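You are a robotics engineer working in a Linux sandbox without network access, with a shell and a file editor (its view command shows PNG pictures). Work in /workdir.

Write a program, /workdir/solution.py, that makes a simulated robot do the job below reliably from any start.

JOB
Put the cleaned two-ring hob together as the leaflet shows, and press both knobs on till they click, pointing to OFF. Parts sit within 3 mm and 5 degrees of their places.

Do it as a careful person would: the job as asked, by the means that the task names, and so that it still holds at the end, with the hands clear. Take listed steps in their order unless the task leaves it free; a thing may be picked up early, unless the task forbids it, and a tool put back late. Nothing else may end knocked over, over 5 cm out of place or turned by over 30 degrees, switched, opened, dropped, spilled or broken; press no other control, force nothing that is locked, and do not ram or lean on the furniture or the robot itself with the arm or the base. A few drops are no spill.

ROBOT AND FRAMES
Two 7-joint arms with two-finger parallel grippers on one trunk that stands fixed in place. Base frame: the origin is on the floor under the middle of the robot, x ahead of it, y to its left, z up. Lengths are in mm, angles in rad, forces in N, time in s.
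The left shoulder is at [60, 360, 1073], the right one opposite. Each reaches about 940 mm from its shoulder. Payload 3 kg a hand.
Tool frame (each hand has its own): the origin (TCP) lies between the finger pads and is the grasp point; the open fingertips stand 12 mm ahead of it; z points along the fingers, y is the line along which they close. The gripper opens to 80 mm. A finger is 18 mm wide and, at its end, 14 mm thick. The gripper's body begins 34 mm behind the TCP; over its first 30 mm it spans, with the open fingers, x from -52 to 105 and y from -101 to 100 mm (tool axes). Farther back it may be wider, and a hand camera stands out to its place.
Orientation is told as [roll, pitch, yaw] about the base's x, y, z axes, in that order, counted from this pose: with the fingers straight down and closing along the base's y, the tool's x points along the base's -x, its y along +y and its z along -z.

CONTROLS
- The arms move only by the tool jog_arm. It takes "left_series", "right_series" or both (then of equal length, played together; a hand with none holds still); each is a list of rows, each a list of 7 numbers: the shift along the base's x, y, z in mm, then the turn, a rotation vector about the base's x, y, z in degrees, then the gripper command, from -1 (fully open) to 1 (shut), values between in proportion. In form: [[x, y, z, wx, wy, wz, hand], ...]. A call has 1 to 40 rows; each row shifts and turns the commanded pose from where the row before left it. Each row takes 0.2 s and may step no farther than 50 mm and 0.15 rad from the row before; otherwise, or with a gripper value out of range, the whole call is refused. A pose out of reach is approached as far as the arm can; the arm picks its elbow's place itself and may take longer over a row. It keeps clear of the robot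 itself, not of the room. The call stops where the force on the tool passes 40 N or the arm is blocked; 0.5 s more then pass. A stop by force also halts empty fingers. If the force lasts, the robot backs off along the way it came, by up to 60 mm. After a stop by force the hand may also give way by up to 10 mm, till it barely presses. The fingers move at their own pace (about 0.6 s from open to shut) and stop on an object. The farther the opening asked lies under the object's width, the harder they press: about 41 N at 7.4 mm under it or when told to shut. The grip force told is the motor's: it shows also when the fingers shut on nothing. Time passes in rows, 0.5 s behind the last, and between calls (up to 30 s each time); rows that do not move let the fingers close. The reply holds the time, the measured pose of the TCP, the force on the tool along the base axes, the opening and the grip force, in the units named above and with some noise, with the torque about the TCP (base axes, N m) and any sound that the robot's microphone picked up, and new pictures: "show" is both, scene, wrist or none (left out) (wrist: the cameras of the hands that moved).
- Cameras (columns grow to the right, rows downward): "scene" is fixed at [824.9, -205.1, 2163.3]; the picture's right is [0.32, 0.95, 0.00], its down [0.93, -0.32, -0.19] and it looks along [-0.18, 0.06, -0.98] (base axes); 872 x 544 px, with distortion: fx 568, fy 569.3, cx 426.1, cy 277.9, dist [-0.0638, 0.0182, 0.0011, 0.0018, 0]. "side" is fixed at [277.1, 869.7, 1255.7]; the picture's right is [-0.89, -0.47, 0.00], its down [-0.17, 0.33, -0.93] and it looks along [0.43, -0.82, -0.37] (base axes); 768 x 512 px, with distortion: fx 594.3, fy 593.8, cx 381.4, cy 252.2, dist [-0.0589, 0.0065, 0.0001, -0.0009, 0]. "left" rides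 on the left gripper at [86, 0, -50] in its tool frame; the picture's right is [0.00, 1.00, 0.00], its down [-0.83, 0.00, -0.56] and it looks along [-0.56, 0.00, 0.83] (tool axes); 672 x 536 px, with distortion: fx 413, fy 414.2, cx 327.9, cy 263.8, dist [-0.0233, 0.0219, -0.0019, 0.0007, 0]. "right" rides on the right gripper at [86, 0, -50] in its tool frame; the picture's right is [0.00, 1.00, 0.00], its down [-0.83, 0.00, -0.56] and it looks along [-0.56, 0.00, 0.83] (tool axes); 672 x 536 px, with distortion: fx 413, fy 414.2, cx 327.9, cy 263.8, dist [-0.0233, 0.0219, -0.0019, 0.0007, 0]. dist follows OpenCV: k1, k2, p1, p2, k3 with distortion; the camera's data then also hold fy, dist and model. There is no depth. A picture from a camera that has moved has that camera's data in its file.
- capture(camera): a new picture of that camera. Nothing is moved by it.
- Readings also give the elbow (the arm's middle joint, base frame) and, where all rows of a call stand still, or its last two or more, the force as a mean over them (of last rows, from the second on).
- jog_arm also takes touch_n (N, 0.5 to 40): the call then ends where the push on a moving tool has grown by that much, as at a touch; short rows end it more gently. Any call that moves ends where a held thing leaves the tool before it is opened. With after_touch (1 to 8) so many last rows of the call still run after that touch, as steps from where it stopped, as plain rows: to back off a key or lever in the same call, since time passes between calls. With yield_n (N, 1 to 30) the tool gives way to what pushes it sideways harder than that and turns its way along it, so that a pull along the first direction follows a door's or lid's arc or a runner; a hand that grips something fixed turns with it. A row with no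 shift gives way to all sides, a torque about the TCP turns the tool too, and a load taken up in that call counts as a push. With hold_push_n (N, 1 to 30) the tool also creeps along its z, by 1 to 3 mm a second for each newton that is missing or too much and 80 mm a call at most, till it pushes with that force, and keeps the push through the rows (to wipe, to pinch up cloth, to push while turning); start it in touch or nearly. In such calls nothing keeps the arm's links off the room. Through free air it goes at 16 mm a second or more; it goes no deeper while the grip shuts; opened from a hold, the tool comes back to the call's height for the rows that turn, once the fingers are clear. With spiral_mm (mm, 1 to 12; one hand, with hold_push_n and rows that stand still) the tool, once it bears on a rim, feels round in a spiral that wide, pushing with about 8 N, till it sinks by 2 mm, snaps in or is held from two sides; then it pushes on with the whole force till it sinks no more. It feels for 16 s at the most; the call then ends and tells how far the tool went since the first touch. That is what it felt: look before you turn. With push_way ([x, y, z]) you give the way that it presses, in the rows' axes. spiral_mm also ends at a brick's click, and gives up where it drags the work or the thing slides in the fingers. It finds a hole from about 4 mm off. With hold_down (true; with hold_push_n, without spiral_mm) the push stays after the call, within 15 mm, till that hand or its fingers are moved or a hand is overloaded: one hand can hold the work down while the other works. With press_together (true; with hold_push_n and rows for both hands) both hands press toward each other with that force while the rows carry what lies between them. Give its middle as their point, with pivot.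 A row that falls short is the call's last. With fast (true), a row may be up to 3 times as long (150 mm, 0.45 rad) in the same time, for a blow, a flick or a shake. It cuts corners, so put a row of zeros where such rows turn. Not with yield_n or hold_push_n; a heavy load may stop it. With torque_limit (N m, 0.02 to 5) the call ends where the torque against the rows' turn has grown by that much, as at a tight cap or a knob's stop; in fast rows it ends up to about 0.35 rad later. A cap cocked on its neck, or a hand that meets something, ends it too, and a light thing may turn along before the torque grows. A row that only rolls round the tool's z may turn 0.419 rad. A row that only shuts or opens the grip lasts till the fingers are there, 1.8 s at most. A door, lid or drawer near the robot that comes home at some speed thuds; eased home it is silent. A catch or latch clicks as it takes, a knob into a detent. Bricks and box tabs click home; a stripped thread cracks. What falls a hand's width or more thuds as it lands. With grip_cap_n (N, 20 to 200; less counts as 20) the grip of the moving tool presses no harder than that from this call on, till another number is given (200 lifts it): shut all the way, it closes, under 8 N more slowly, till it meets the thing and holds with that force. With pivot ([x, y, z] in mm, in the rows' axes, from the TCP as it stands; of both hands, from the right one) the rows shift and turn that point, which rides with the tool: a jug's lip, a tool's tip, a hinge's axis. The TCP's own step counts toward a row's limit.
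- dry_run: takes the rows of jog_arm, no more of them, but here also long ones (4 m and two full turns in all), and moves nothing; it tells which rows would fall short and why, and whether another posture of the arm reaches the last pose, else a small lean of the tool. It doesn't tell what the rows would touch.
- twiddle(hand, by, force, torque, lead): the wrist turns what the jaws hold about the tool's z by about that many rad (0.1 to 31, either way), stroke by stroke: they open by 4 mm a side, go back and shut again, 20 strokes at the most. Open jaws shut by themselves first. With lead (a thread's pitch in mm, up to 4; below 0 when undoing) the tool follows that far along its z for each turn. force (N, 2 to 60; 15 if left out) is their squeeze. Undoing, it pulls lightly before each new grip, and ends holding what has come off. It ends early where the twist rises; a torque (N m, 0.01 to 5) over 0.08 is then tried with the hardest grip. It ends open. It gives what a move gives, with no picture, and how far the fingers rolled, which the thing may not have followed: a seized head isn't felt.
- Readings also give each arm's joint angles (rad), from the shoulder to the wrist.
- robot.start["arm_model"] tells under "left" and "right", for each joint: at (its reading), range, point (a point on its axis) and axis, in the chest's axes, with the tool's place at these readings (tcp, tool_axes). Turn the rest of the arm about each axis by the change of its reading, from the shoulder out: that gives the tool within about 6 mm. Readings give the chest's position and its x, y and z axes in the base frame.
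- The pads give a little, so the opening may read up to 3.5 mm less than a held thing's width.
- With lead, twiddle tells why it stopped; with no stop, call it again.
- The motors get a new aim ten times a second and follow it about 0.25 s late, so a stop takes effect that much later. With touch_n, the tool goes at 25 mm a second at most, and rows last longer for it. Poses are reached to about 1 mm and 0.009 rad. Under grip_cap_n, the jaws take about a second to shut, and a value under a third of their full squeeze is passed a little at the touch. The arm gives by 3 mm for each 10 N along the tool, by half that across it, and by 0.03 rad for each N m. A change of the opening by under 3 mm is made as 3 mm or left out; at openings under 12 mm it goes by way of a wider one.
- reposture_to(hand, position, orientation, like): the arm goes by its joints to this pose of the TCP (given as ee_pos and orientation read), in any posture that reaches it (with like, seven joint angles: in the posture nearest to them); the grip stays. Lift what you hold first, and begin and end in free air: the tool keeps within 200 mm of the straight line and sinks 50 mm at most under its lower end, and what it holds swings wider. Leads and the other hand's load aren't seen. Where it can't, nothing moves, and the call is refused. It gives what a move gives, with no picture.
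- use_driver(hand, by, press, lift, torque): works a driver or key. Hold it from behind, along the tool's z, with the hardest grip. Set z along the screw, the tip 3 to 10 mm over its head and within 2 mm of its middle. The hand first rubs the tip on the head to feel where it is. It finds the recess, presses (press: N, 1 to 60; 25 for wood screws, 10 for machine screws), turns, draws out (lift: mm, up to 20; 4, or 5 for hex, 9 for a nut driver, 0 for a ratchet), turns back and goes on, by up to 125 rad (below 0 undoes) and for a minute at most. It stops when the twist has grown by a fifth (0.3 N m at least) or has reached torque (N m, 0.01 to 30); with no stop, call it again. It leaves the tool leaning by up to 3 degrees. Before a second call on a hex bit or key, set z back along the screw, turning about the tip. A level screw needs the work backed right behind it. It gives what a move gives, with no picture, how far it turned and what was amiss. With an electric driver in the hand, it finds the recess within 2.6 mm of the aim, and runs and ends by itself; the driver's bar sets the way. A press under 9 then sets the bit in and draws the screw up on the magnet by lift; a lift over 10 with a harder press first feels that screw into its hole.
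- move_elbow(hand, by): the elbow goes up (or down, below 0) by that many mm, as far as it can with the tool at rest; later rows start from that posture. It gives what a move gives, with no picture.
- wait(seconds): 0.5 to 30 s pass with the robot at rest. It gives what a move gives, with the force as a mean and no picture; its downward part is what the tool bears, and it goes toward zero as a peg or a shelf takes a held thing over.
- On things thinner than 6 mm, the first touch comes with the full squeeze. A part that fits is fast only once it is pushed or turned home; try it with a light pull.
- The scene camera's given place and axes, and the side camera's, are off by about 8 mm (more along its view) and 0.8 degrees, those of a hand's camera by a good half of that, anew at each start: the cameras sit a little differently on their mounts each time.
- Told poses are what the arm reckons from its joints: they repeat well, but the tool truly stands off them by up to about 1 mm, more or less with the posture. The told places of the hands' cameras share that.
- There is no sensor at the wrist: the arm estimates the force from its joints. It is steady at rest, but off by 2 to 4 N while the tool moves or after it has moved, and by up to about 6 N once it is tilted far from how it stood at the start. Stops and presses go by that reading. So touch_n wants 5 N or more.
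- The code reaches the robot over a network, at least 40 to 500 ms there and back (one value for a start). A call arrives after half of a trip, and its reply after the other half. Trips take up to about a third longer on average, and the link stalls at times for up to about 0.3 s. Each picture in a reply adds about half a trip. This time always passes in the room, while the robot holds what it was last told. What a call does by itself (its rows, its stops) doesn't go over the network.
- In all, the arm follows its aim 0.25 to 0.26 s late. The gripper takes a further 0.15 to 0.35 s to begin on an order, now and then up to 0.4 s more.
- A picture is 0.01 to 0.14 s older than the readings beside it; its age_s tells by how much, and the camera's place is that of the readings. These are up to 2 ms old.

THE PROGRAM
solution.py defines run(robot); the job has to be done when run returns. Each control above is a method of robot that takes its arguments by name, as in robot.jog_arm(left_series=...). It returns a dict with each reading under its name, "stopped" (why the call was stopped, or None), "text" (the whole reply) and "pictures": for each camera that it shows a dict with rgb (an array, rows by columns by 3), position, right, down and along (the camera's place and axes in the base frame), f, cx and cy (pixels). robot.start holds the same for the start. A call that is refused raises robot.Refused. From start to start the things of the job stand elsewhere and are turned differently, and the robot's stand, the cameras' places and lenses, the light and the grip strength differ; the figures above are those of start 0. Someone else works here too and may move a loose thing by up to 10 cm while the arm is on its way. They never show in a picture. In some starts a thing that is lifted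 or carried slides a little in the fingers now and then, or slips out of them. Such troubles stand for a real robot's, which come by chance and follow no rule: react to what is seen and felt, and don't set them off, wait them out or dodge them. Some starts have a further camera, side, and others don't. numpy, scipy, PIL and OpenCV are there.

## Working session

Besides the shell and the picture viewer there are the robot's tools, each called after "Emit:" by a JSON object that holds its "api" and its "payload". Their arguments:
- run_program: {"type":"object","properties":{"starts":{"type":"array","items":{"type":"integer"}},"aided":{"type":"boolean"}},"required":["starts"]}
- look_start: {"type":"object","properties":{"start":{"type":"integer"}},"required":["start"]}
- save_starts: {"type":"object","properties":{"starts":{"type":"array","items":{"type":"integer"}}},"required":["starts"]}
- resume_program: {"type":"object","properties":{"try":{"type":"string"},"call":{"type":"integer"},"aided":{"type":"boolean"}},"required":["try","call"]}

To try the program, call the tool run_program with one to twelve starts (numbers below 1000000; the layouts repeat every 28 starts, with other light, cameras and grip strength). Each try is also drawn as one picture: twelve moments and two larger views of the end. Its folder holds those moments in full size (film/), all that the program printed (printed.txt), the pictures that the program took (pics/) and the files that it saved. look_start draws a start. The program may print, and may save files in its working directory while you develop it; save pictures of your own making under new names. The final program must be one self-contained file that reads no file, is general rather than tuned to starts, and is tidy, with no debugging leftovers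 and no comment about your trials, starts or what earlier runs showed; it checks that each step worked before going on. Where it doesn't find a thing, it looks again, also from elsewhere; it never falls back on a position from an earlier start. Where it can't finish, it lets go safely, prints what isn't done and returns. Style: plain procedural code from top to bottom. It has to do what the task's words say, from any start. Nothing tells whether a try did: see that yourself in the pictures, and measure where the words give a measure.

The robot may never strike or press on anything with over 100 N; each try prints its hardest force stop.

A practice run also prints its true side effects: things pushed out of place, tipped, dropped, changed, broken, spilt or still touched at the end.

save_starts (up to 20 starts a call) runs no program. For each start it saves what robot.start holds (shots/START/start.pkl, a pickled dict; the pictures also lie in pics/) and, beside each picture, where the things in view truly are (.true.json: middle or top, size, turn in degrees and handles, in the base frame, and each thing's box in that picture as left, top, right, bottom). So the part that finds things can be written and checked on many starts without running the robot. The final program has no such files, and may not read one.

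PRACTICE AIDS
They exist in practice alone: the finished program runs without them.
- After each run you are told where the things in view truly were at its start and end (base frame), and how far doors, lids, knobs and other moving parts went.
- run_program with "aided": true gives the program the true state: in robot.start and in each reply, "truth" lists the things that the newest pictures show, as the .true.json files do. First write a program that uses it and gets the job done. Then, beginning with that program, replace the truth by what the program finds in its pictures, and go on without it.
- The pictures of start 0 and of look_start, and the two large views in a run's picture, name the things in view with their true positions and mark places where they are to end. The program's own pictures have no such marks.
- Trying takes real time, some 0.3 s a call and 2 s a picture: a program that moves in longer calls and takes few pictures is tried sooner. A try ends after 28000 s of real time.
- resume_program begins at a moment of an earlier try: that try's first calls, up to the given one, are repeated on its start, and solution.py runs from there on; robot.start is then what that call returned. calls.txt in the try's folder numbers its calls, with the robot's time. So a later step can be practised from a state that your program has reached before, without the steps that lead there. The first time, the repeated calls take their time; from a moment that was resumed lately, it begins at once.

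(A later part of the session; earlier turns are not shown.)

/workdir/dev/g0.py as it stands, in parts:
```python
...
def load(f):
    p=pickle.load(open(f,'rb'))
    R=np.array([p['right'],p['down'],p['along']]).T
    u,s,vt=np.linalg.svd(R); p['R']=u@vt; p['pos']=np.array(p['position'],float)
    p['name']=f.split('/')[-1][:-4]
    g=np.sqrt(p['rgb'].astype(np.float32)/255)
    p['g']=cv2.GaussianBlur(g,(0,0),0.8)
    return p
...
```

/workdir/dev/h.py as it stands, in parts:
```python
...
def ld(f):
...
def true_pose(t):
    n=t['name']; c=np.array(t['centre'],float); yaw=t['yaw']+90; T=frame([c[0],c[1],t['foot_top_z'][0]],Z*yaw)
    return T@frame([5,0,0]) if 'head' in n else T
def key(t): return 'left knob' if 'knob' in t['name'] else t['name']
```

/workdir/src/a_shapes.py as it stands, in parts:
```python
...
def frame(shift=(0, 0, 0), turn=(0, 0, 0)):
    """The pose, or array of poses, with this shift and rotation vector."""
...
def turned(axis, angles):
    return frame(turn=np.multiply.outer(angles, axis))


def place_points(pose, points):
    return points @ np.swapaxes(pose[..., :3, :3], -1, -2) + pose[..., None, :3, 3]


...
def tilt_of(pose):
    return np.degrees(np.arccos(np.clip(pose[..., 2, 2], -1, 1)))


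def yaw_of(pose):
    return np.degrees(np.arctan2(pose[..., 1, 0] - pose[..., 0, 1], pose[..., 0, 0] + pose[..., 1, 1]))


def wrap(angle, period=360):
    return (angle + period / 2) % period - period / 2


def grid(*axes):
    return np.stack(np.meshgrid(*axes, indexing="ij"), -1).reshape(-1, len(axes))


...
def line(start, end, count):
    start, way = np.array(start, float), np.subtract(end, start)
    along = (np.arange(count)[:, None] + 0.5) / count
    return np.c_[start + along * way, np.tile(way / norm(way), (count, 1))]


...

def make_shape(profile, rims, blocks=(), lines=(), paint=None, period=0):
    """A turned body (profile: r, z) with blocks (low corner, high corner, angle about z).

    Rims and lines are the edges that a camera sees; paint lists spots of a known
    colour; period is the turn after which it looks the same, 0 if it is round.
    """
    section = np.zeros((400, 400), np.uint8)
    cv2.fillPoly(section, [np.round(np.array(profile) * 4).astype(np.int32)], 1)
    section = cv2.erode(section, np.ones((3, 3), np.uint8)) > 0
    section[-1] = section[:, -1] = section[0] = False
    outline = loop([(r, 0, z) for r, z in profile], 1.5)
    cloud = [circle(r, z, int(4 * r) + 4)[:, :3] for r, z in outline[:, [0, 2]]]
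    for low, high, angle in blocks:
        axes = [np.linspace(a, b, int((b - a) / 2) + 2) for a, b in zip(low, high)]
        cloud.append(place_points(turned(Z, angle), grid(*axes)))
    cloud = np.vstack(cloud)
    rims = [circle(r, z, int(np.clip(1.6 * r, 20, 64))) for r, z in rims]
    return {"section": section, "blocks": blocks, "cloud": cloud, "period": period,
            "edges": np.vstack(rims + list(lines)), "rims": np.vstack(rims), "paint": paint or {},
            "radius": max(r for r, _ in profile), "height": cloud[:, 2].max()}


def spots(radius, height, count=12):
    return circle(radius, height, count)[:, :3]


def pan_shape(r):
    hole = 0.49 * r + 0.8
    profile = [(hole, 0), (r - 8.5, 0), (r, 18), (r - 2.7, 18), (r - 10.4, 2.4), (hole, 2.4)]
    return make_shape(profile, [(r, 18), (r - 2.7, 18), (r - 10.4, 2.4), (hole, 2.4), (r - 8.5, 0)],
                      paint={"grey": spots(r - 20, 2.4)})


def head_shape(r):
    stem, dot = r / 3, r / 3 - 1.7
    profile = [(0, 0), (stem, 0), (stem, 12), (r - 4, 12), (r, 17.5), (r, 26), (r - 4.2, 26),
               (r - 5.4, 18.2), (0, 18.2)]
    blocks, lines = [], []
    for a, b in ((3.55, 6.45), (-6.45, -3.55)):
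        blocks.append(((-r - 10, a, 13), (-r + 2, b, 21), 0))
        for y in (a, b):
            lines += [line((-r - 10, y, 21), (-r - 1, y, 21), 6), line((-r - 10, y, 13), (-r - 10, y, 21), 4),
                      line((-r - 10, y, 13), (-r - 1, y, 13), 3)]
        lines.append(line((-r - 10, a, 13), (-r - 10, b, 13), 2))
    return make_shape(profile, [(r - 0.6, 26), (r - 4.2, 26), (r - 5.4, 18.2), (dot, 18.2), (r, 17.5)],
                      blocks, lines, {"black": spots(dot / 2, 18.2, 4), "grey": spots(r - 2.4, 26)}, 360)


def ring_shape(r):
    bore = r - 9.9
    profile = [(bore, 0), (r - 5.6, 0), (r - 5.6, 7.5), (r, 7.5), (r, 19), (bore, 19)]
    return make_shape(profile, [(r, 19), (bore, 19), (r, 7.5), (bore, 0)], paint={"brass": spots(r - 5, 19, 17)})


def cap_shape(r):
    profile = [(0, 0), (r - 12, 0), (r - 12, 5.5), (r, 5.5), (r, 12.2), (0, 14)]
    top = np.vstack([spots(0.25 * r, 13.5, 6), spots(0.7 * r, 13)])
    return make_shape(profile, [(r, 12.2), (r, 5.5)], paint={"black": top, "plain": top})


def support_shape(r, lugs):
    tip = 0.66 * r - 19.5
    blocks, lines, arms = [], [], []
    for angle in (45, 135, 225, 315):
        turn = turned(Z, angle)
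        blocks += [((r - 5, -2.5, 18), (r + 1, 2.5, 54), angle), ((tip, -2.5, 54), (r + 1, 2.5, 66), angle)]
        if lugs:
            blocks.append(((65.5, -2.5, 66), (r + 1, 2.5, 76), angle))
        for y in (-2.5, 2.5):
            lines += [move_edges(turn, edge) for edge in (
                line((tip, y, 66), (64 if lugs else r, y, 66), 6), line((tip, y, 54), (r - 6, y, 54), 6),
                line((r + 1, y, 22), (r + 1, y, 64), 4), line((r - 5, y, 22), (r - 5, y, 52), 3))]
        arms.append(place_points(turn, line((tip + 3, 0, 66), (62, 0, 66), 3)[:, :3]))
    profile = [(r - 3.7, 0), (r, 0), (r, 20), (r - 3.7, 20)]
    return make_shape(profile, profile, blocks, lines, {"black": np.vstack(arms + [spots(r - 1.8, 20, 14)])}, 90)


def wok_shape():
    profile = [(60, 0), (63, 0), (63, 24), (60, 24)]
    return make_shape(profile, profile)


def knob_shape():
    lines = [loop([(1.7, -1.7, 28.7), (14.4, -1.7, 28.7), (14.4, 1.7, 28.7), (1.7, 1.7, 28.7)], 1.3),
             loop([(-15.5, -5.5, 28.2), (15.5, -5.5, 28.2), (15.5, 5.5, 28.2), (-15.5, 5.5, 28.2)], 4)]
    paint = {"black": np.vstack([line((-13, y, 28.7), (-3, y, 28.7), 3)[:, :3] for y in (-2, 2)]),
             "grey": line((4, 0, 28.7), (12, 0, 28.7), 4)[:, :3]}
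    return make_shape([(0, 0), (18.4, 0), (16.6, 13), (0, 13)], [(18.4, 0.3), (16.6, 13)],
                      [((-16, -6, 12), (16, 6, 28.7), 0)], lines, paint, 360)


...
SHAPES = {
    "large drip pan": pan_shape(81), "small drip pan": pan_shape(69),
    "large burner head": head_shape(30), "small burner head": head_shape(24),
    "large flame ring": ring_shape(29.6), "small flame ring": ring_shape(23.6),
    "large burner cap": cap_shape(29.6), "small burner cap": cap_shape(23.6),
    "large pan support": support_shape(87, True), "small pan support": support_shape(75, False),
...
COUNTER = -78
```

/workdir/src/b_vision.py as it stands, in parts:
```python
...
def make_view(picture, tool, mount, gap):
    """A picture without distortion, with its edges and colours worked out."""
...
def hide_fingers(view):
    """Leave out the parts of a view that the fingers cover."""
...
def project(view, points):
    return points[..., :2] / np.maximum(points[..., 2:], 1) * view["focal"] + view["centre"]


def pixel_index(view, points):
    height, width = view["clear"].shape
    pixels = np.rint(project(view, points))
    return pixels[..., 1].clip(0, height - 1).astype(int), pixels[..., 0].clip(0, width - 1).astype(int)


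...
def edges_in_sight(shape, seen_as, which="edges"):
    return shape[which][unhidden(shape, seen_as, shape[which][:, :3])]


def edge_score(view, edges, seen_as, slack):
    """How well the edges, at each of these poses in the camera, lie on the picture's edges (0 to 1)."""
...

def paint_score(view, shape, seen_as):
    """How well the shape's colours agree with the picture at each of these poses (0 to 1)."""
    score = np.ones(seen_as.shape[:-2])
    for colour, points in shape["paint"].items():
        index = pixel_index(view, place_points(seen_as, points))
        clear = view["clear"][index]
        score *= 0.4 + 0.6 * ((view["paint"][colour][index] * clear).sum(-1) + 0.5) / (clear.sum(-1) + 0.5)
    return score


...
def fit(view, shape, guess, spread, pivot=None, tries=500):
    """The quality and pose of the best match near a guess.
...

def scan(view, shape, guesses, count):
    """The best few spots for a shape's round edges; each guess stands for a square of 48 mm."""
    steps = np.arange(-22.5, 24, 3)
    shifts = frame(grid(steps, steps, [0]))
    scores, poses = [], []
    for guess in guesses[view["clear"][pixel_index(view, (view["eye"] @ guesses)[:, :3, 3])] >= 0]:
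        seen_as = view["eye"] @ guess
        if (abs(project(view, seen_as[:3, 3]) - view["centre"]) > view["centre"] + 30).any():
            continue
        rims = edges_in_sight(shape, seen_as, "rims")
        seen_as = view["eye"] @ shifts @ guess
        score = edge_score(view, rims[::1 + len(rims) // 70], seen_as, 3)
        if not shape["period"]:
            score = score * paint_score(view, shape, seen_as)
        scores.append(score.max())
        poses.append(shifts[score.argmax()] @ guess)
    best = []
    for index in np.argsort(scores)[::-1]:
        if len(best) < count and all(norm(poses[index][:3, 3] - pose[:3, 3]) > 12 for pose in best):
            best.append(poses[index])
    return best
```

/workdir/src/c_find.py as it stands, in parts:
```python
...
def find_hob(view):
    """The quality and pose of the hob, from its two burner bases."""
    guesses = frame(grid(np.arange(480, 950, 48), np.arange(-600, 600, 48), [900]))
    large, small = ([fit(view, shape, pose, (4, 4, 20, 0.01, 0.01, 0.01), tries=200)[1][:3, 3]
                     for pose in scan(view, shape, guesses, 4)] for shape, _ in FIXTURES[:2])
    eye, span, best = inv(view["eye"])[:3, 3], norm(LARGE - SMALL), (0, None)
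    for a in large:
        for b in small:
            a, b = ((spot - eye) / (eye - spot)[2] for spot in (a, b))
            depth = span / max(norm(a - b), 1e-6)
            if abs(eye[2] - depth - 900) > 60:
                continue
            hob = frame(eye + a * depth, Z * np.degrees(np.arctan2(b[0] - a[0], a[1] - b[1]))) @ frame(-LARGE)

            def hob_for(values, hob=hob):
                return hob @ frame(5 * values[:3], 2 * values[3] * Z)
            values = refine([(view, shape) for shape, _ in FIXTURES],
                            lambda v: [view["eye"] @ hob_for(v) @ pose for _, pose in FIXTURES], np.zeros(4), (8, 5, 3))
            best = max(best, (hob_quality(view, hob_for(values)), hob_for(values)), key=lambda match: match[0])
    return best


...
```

View /tmp/a.png

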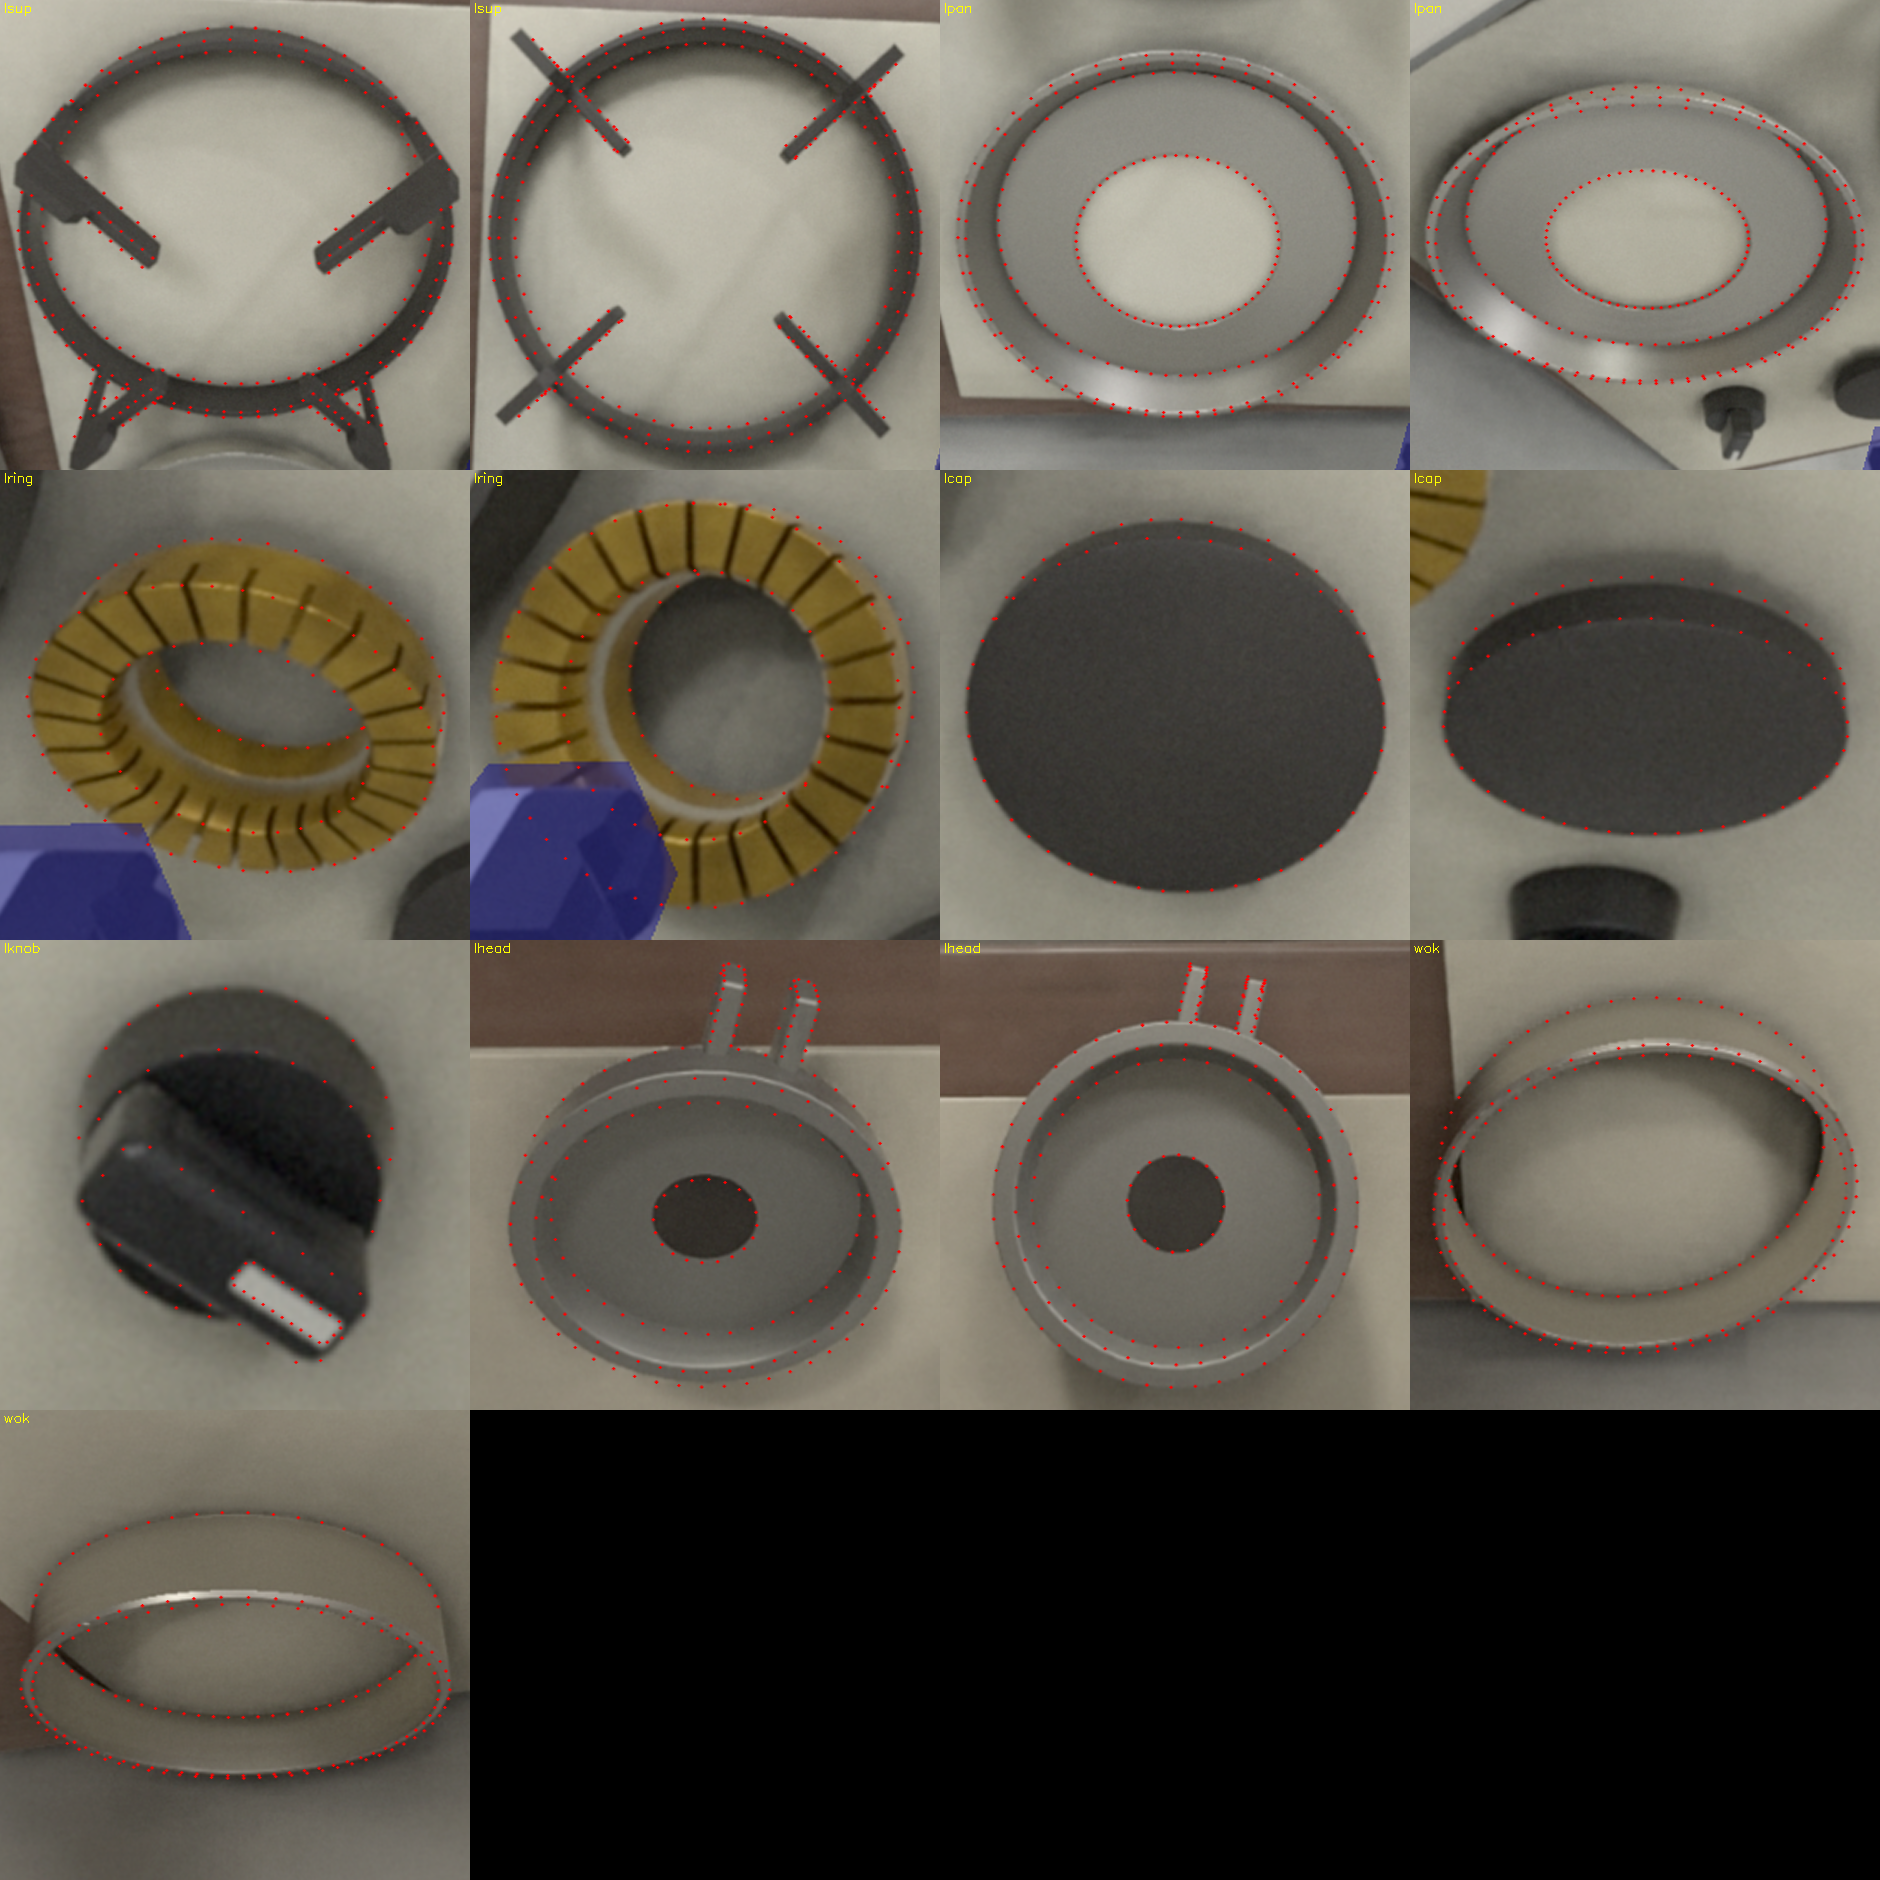

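```bash
cd /workdir; python3 - <<'E'
f='src/a_shapes.py'; s=open(f).read()
def rep(a,b):
    global s
    assert a in s,a
    s=s.replace(a,b)
rep('''    profile = [(hole, 0), (r - 8.5, 0), (r, 18), (r - 2.7, 18), (r - 10.4, 2.4), (hole, 2.4)]
    return make_shape(profile, [(r, 18), (r - 2.7, 18), (r - 10.4, 2.4), (hole, 2.4), (r - 8.5, 0)],
                      paint={"grey": spots(r - 20, 2.4)})''','''    rims = [(r - 7.2, 0.8), (r + 0.6, 17.4), (r - 2.2, 17.8), (r - 10.2, 2.6), (hole, 1.6)]
    return make_shape([(hole, 0), (r - 7.8, 0)] + rims, rims, paint={"grey": spots(r - 20, 2.4)})''')
rep('r / 3 - 1.7','r / 3 - 1.9')
rep('''[(r - 0.6, 26), (r - 4.2, 26), (r - 5.4, 18.2), (dot, 18.2), (r, 17.5)]''','''[(r - 0.1, 25.9), (r - 4.2, 25.9), (r - 4.9, 18.2), (dot, 18.3), (r - 0.3, 17.5)]''')
rep('(r - 5.4, 18.2), (0, 18.2)]','(r - 4.9, 18.2), (0, 18.2)]')
rep('''    bore = r - 9.9
    profile = [(bore, 0), (r - 5.6, 0), (r - 5.6, 7.5), (r, 7.5), (r, 19), (bore, 19)]
    return make_shape(profile, [(r, 19), (bore, 19), (r, 7.5), (bore, 0)], paint={"brass": spots(r - 5, 19, 17)})''','''    rims = [(r - 0.5, 8), (r, 18.8), (r - 10, 18.8), (r - 10.8, 0.4)]
    return make_shape([(r - 10.8, 0), (r - 5.6, 0), (r - 5.6, 8)] + rims, rims, paint={"brass": spots(r - 5, 19, 17)})''')
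rep('(r - 12, 5.5), (r, 5.5), (r, 12.2)','(r - 12, 6), (r, 6), (r, 12.2)'); rep('[(r, 12.2), (r, 5.5)]','[(r, 12.2), (r - 0.15, 6.3)]')
rep('cap_shape(29.6)','cap_shape(29.8)'); rep('cap_shape(23.6)','cap_shape(23.8)')
rep('[(r - 3.7, 0), (r, 0), (r, 20), (r - 3.7, 20)]','[(r - 2.9, 0.4), (r, 0.4), (r + 0.1, 19.7), (r - 2.9, 19.9)]')
rep('[(60, 0), (63, 0), (63, 24), (60, 24)]','[(60.3, 0), (63.2, 0), (63.3, 23.5), (60.3, 24)]')
rep('[(18.4, 0.3), (16.6, 13)]','[(18.2, 0.2), (16.5, 13.1)]')
open(f,'w').write(s)
E
cat >> src/c_find.py <<'E'


def floor_at(hob, spots):
    """The height of the hob's top or of the counter under these spots."""
    x, y, _ = place_points(inv(hob), spots).T
    return hob[2, 3] + np.where((abs(x + 28) < 135) & (abs(y) < 260), 0, COUNTER + 1.5)


def laid_down(shape, poses, hob):
    """The poses, raised or lowered until the shape rests on what is under it."""
    poses = poses.copy()
    poses[:, 2, 3] = floor_at(hob, poses[:, :3, 3]) - (poses[:, 2, :3] @ shape["cloud"][::7].T).min(1)
    return poses


def fit_turned(view, shape, guess, spread):
    """Like fit, for a shape of which it is not known how it is turned about its axis."""
    guesses = [guess]
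    if shape["period"]:
        steps = (-2, 0, 2)
        shifts = frame(grid(steps, steps, [0]))
        ranked = []
        for turn in turned(Z, np.linspace(0, shape["period"], 24, endpoint=False)):
            seen_as = view["eye"] @ shifts @ guess @ turn
            edges = edges_in_sight(shape, view["eye"] @ guess @ turn)
            ranked.append(((edge_score(view, edges, seen_as, 3) * paint_score(view, shape, seen_as)).max(), guess @ turn))
        guesses = [pose for _, pose in sorted(ranked, key=lambda match: -match[0])[:2]]
    return max((fit(view, shape, pose, spread, tries=200) for pose in guesses), key=lambda match: match[0])


def search(view, shape, hob, tilts=(0,)):
    """Matches for a shape that lies anywhere on the counter or the hob, tipped by one of these angles."""
    squares = hob @ frame(grid(np.arange(-185, 230, 48), np.arange(-1000, 800, 48), [0]))
    matches = []
    for tilt in tilts:
        for way in np.arange(0, 360, 45) if tilt % 180 else [0]:
            guesses = laid_down(shape, squares @ turned(Z, way) @ turned(X, tilt), hob)
            matches += scan(view, shape, guesses, 4)
    matches = sorted(matches, key=lambda match: -match[0])[:3 + len(tilts)]
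    lean = 250 / (shape["radius"] + 30)
    return [fit_turned(view, shape, pose, (2.5, 2.5, 1.5, lean, lean, 5)) for _, pose in matches]
E
python3 - <<'E'
f='/workdir/src/b_vision.py'; s=open(f).read()
a=s.index('def scan(')
s=s[:a]+'''def scan(view, shape, guesses, count):
    """The best few matches of a shape's round edges; each guess stands for a square of 48 mm."""
    steps = np.arange(-22.5, 24, 3)
    shifts = frame(grid(steps, steps, [0]))
    pixels = project(view, (view["eye"] @ guesses)[:, :3, 3])
    matches, best = [], []
    for guess in guesses[(abs(pixels - view["centre"]) < view["centre"] + 30).all(1)]:
        rims = edges_in_sight(shape, view["eye"] @ guess, "rims")
        seen_as = view["eye"] @ shifts @ guess
        score = edge_score(view, rims[::1 + len(rims) // 70], seen_as, 3)
        score *= paint_score(view, shape, seen_as, round_only=True)
        matches.append((score.max(), shifts[score.argmax()] @ guess))
    for score, pose in sorted(matches, key=lambda match: -match[0]):
        if len(best) < count and all(norm((pose - other)[:3, 3]) > 12 for _, other in best):
            best.append((score, pose))
    return best
'''
s=s.replace('def paint_score(view, shape, seen_as):','def paint_score(view, shape, seen_as, round_only=False):').replace('''    for colour, points in shape["paint"].items():
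''','''    for colour, points in shape["round paint" if round_only else "paint"].items():
''')
open(f,'w').write(s)
f='/workdir/src/c_find.py'; s=open(f).read()
s=s.replace('for pose in scan(view, shape, guesses, 4)]','for _, pose in scan(view, shape, guesses, 4)]'); open(f,'w').write(s)
f='/workdir/src/a_shapes.py'; s=open(f).read()
s=s.replace('def make_shape(profile, rims, blocks=(), lines=(), paint=None, period=0):','def make_shape(profile, rims, blocks=(), lines=(), paint=(), marks=(), period=0):')
s=s.replace('''    Rims and lines are the edges that a camera sees; paint lists spots of a known
    colour; period is the turn after which it looks the same, 0 if it is round.''','''    Rims and lines are the edges that a camera sees. Paint lists spots of a known colour all
    round it, marks those that turn with it. It looks the same after a turn by period (0: any).''')
s=s.replace('''"paint": paint or {},''','''
            "round paint": dict(paint), "paint": {**dict(paint), **dict(marks)},''')
s=s.replace('''"grey": spots(r - 2.4, 26)}, 360)''','''"grey": spots(r - 2.4, 26)}, period=360)''')
s=s.replace('''{"black": np.vstack(arms + [spots(r - 1.8, 20, 14)])}, 90)''','''{"black": spots(r - 1.5, 20, 14)}, period=90)''')
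s=s.replace('''        arms.append(place_points(turn, line((tip + 3, 0, 66), (62, 0, 66), 3)[:, :3]))\n''','').replace('blocks, lines, arms = [], [], []','blocks, lines = [], []')
s=s.replace('''    paint = {"black": np.vstack([line((-13''','''    marks = {"black": np.vstack([line((-13''').replace('''lines, paint, 360)''','''lines, {"black": spots(14, 13)}, marks, 360)''')
open(f,'w').write(s)
E
cat > dev/t_search.py <<'E'
exec(open('/workdir/dev/h.py').read())
HY={0:-130,1:-80,2:-80,10:-180,3:-130,19:-180,21:-130}
R=[]
for s in map(int,sys.argv[1:]):
  hob=frame([729,HY.get(s,-80),898.]); t0=time.time()
  for h in('left','right'):
   for i in(0,1):
    p=ld(f'/workdir/runs/007_start{s}/{h}_sur{i}.pkl'); v=hide_fingers(make_view(p,p['tool'],MOUNT[s,h],p['gap']))
    for n,sh in SHAPES.items():
        if n=='right knob': continue
        ms=search(v,sh,hob); T=[t for t in p['truth'] if key(t)==n]
        R.append((s,h,i,n,ms,p['truth'],[float(v['clear'][pixel_index(v,place_points(v['eye']@true_pose(t),sh['rims'][:,:3]))].mean()) for t in T]))
  print(s,time.time()-t0,flush=True)
pickle.dump(R,open(f'/tmp/R{sys.argv[1]}.pkl','wb'))
E
cat > dev/t_rep.py <<'E'
exec(open('/workdir/dev/h.py').read())
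R=[r for f in glob.glob('/tmp/R*.pkl') for r in pickle.load(open(f,'rb'))]
for n in SHAPES:
    tq={};fq=[];er=[];ey=[]
    for s,h,i,m,ms,tr,vis in R:
        if m!=n: continue
        T=[t for t in tr if key(t)==n]
        for t,vv in zip(T,vis):
            if (t['centre'][1]>0)!=(h=='left'): continue
            c=[(q,P) for q,P in ms if norm((P-true_pose(t))[:2,3])<12]
            q,P=max(c,key=lambda m:m[0]) if c else (0,None)
            if q>=tq.get((s,h),(0,))[0]: tq[s,h]=(q,vv,t['tilt'],None if P is None else (norm((P-true_pose(t))[:2,3]),abs(wrap(yaw_of(P)-t['yaw']-90,SHAPES[n]['period'] or 1e-3)),tilt_of(P)))
        for q,P in ms:
            if all(norm((P-true_pose(t))[:2,3])>=12 for t in T):
                o=min(tr,key=lambda t:norm(P[:2,3]-t['centre'][:2])); fq.append((round(q,2),s,o['name'][:1]+o['name'].split()[-1] if norm(P[:2,3]-o['centre'][:2])<40 else '%d,%d'%tuple(P[:2,3])))
    if not tq: continue
    w=sorted(tq.items(),key=lambda k:k[1][0]); E=np.array([v[3] for v in tq.values() if v[3] and v[2]==0])
    print(n,'| med %.2f worst'%np.median([v[0] for v in tq.values()]),' '.join('%d:%.2f(v%.1f t%d)'%(k[0],v[0],v[1],v[2]) for k,v in w[:3]),'| maxerr',E.max(0).round(1),'| false',' '.join('%.2f@%d:%s'%f for f in sorted(fq)[::-1][:3]), '| free',max([f[0] for f in fq if ',' in f[2]]+[0]))
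E
export OMP_NUM_THREADS=1; python3 dev/t_search.py 3 5 7 8 13 > /tmp/o1 2>&1 & python3 dev/t_search.py 14 17 19 21 22 25 >/tmp/o2 2>&1; wait; tail -n 3 /tmp/o1; python3 dev/t_rep.py
```

```text
7 33.50789546966553
8 32.76202988624573
13 33.202690839767456
large drip pan | med 0.84 worst 7:0.81(v1.0 t0) 19:0.82(v1.0 t0) 14:0.83(v1.0 t0) | maxerr [0.9 0.  0.6] | false 0.62@19:span 0.59@22:span 0.57@21:span | free 0
small drip pan | med 0.82 worst 21:0.77(v1.0 t0) 17:0.78(v1.0 t0) 7:0.80(v1.0 t0) | maxerr [0.9 0.  0.9] | false 0.58@22:lpan 0.57@21:lpan 0.55@22:wring | free 0
large burner head | med 0.80 worst 5:0.53(v1.0 t34) 21:0.74(v1.0 t0) 25:0.75(v1.0 t0) | maxerr [1.3 1.2 1.6] | false 0.53@22:shead 0.53@22:shead 0.51@21:shead | free 0.42
small burner head | med 0.80 worst 7:0.68(v1.0 t0) 19:0.75(v1.0 t0) 14:0.78(v1.0 t0) | maxerr [ 1.8 16.5  2.3] | false 0.59@22:lhead 0.58@14:lhead 0.53@8:lhead | free 0.37
large flame ring | med 0.83 worst 19:0.82(v1.0 t0) 3:0.83(v1.0 t0) 25:0.83(v1.0 t0) | maxerr [1.3 0.  1.1] | false 0.47@8:sring 0.47@8:sring 0.45@8:sring | free 0.31
small flame ring | med 0.82 worst 8:0.74(v1.0 t0) 22:0.79(v1.0 t10) 21:0.80(v1.0 t0) | maxerr [1.7 0.  2.6] | false 0.59@3:lring 0.56@25:lring 0.55@8:lring | free 0.35
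large burner cap | med 0.93 worst 25:0.88(v1.0 t0) 8:0.91(v1.0 t0) 22:0.91(v1.0 t0) | maxerr [2.4 0.  0.7] | false 0.70@22:scap 0.63@19:scap 0.59@14:scap | free 0.43
small burner cap | med 0.92 worst 13:0.82(v1.0 t0) 21:0.85(v1.0 t0) 5:0.85(v1.0 t10) | maxerr [1.  0.  6.4] | false 0.74@22:lcap 0.64@8:lhead 0.63@7:lhead | free 0.42
large pan support | med 0.78 worst 7:0.72(v1.0 t0) 19:0.73(v1.0 t0) 14:0.75(v1.0 t0) | maxerr [0.9 0.4 0.9] | false 0.41@8:ssupport 0.37@17:ssupport 0.37@14:ssupport | free 0.2
small pan support | med 0.77 worst 21:0.72(v1.0 t0) 25:0.72(v1.0 t0) 13:0.73(v1.0 t0) | maxerr [0.8 0.6 1.3] | false 0.42@22:lpan 0.41@22:lsupport 0.41@22:lsupport | free 0.26
wok ring | med 0.77 worst 21:0.71(v1.0 t2) 25:0.75(v1.0 t0) 5:0.76(v1.0 t2) | maxerr [1.5 0.  0.9] | false 0.72@22:span 0.71@8:span 0.71@7:span | free 0.26
left knob | med 0.84 worst 14:0.74(v1.0 t0) 25:0.75(v1.0 t0) 13:0.76(v1.0 t8) | maxerr [3.  9.3 4.5] | false 0.52@21:shead 0.51@7:tknob 0.48@13:shead | free 0.45
```

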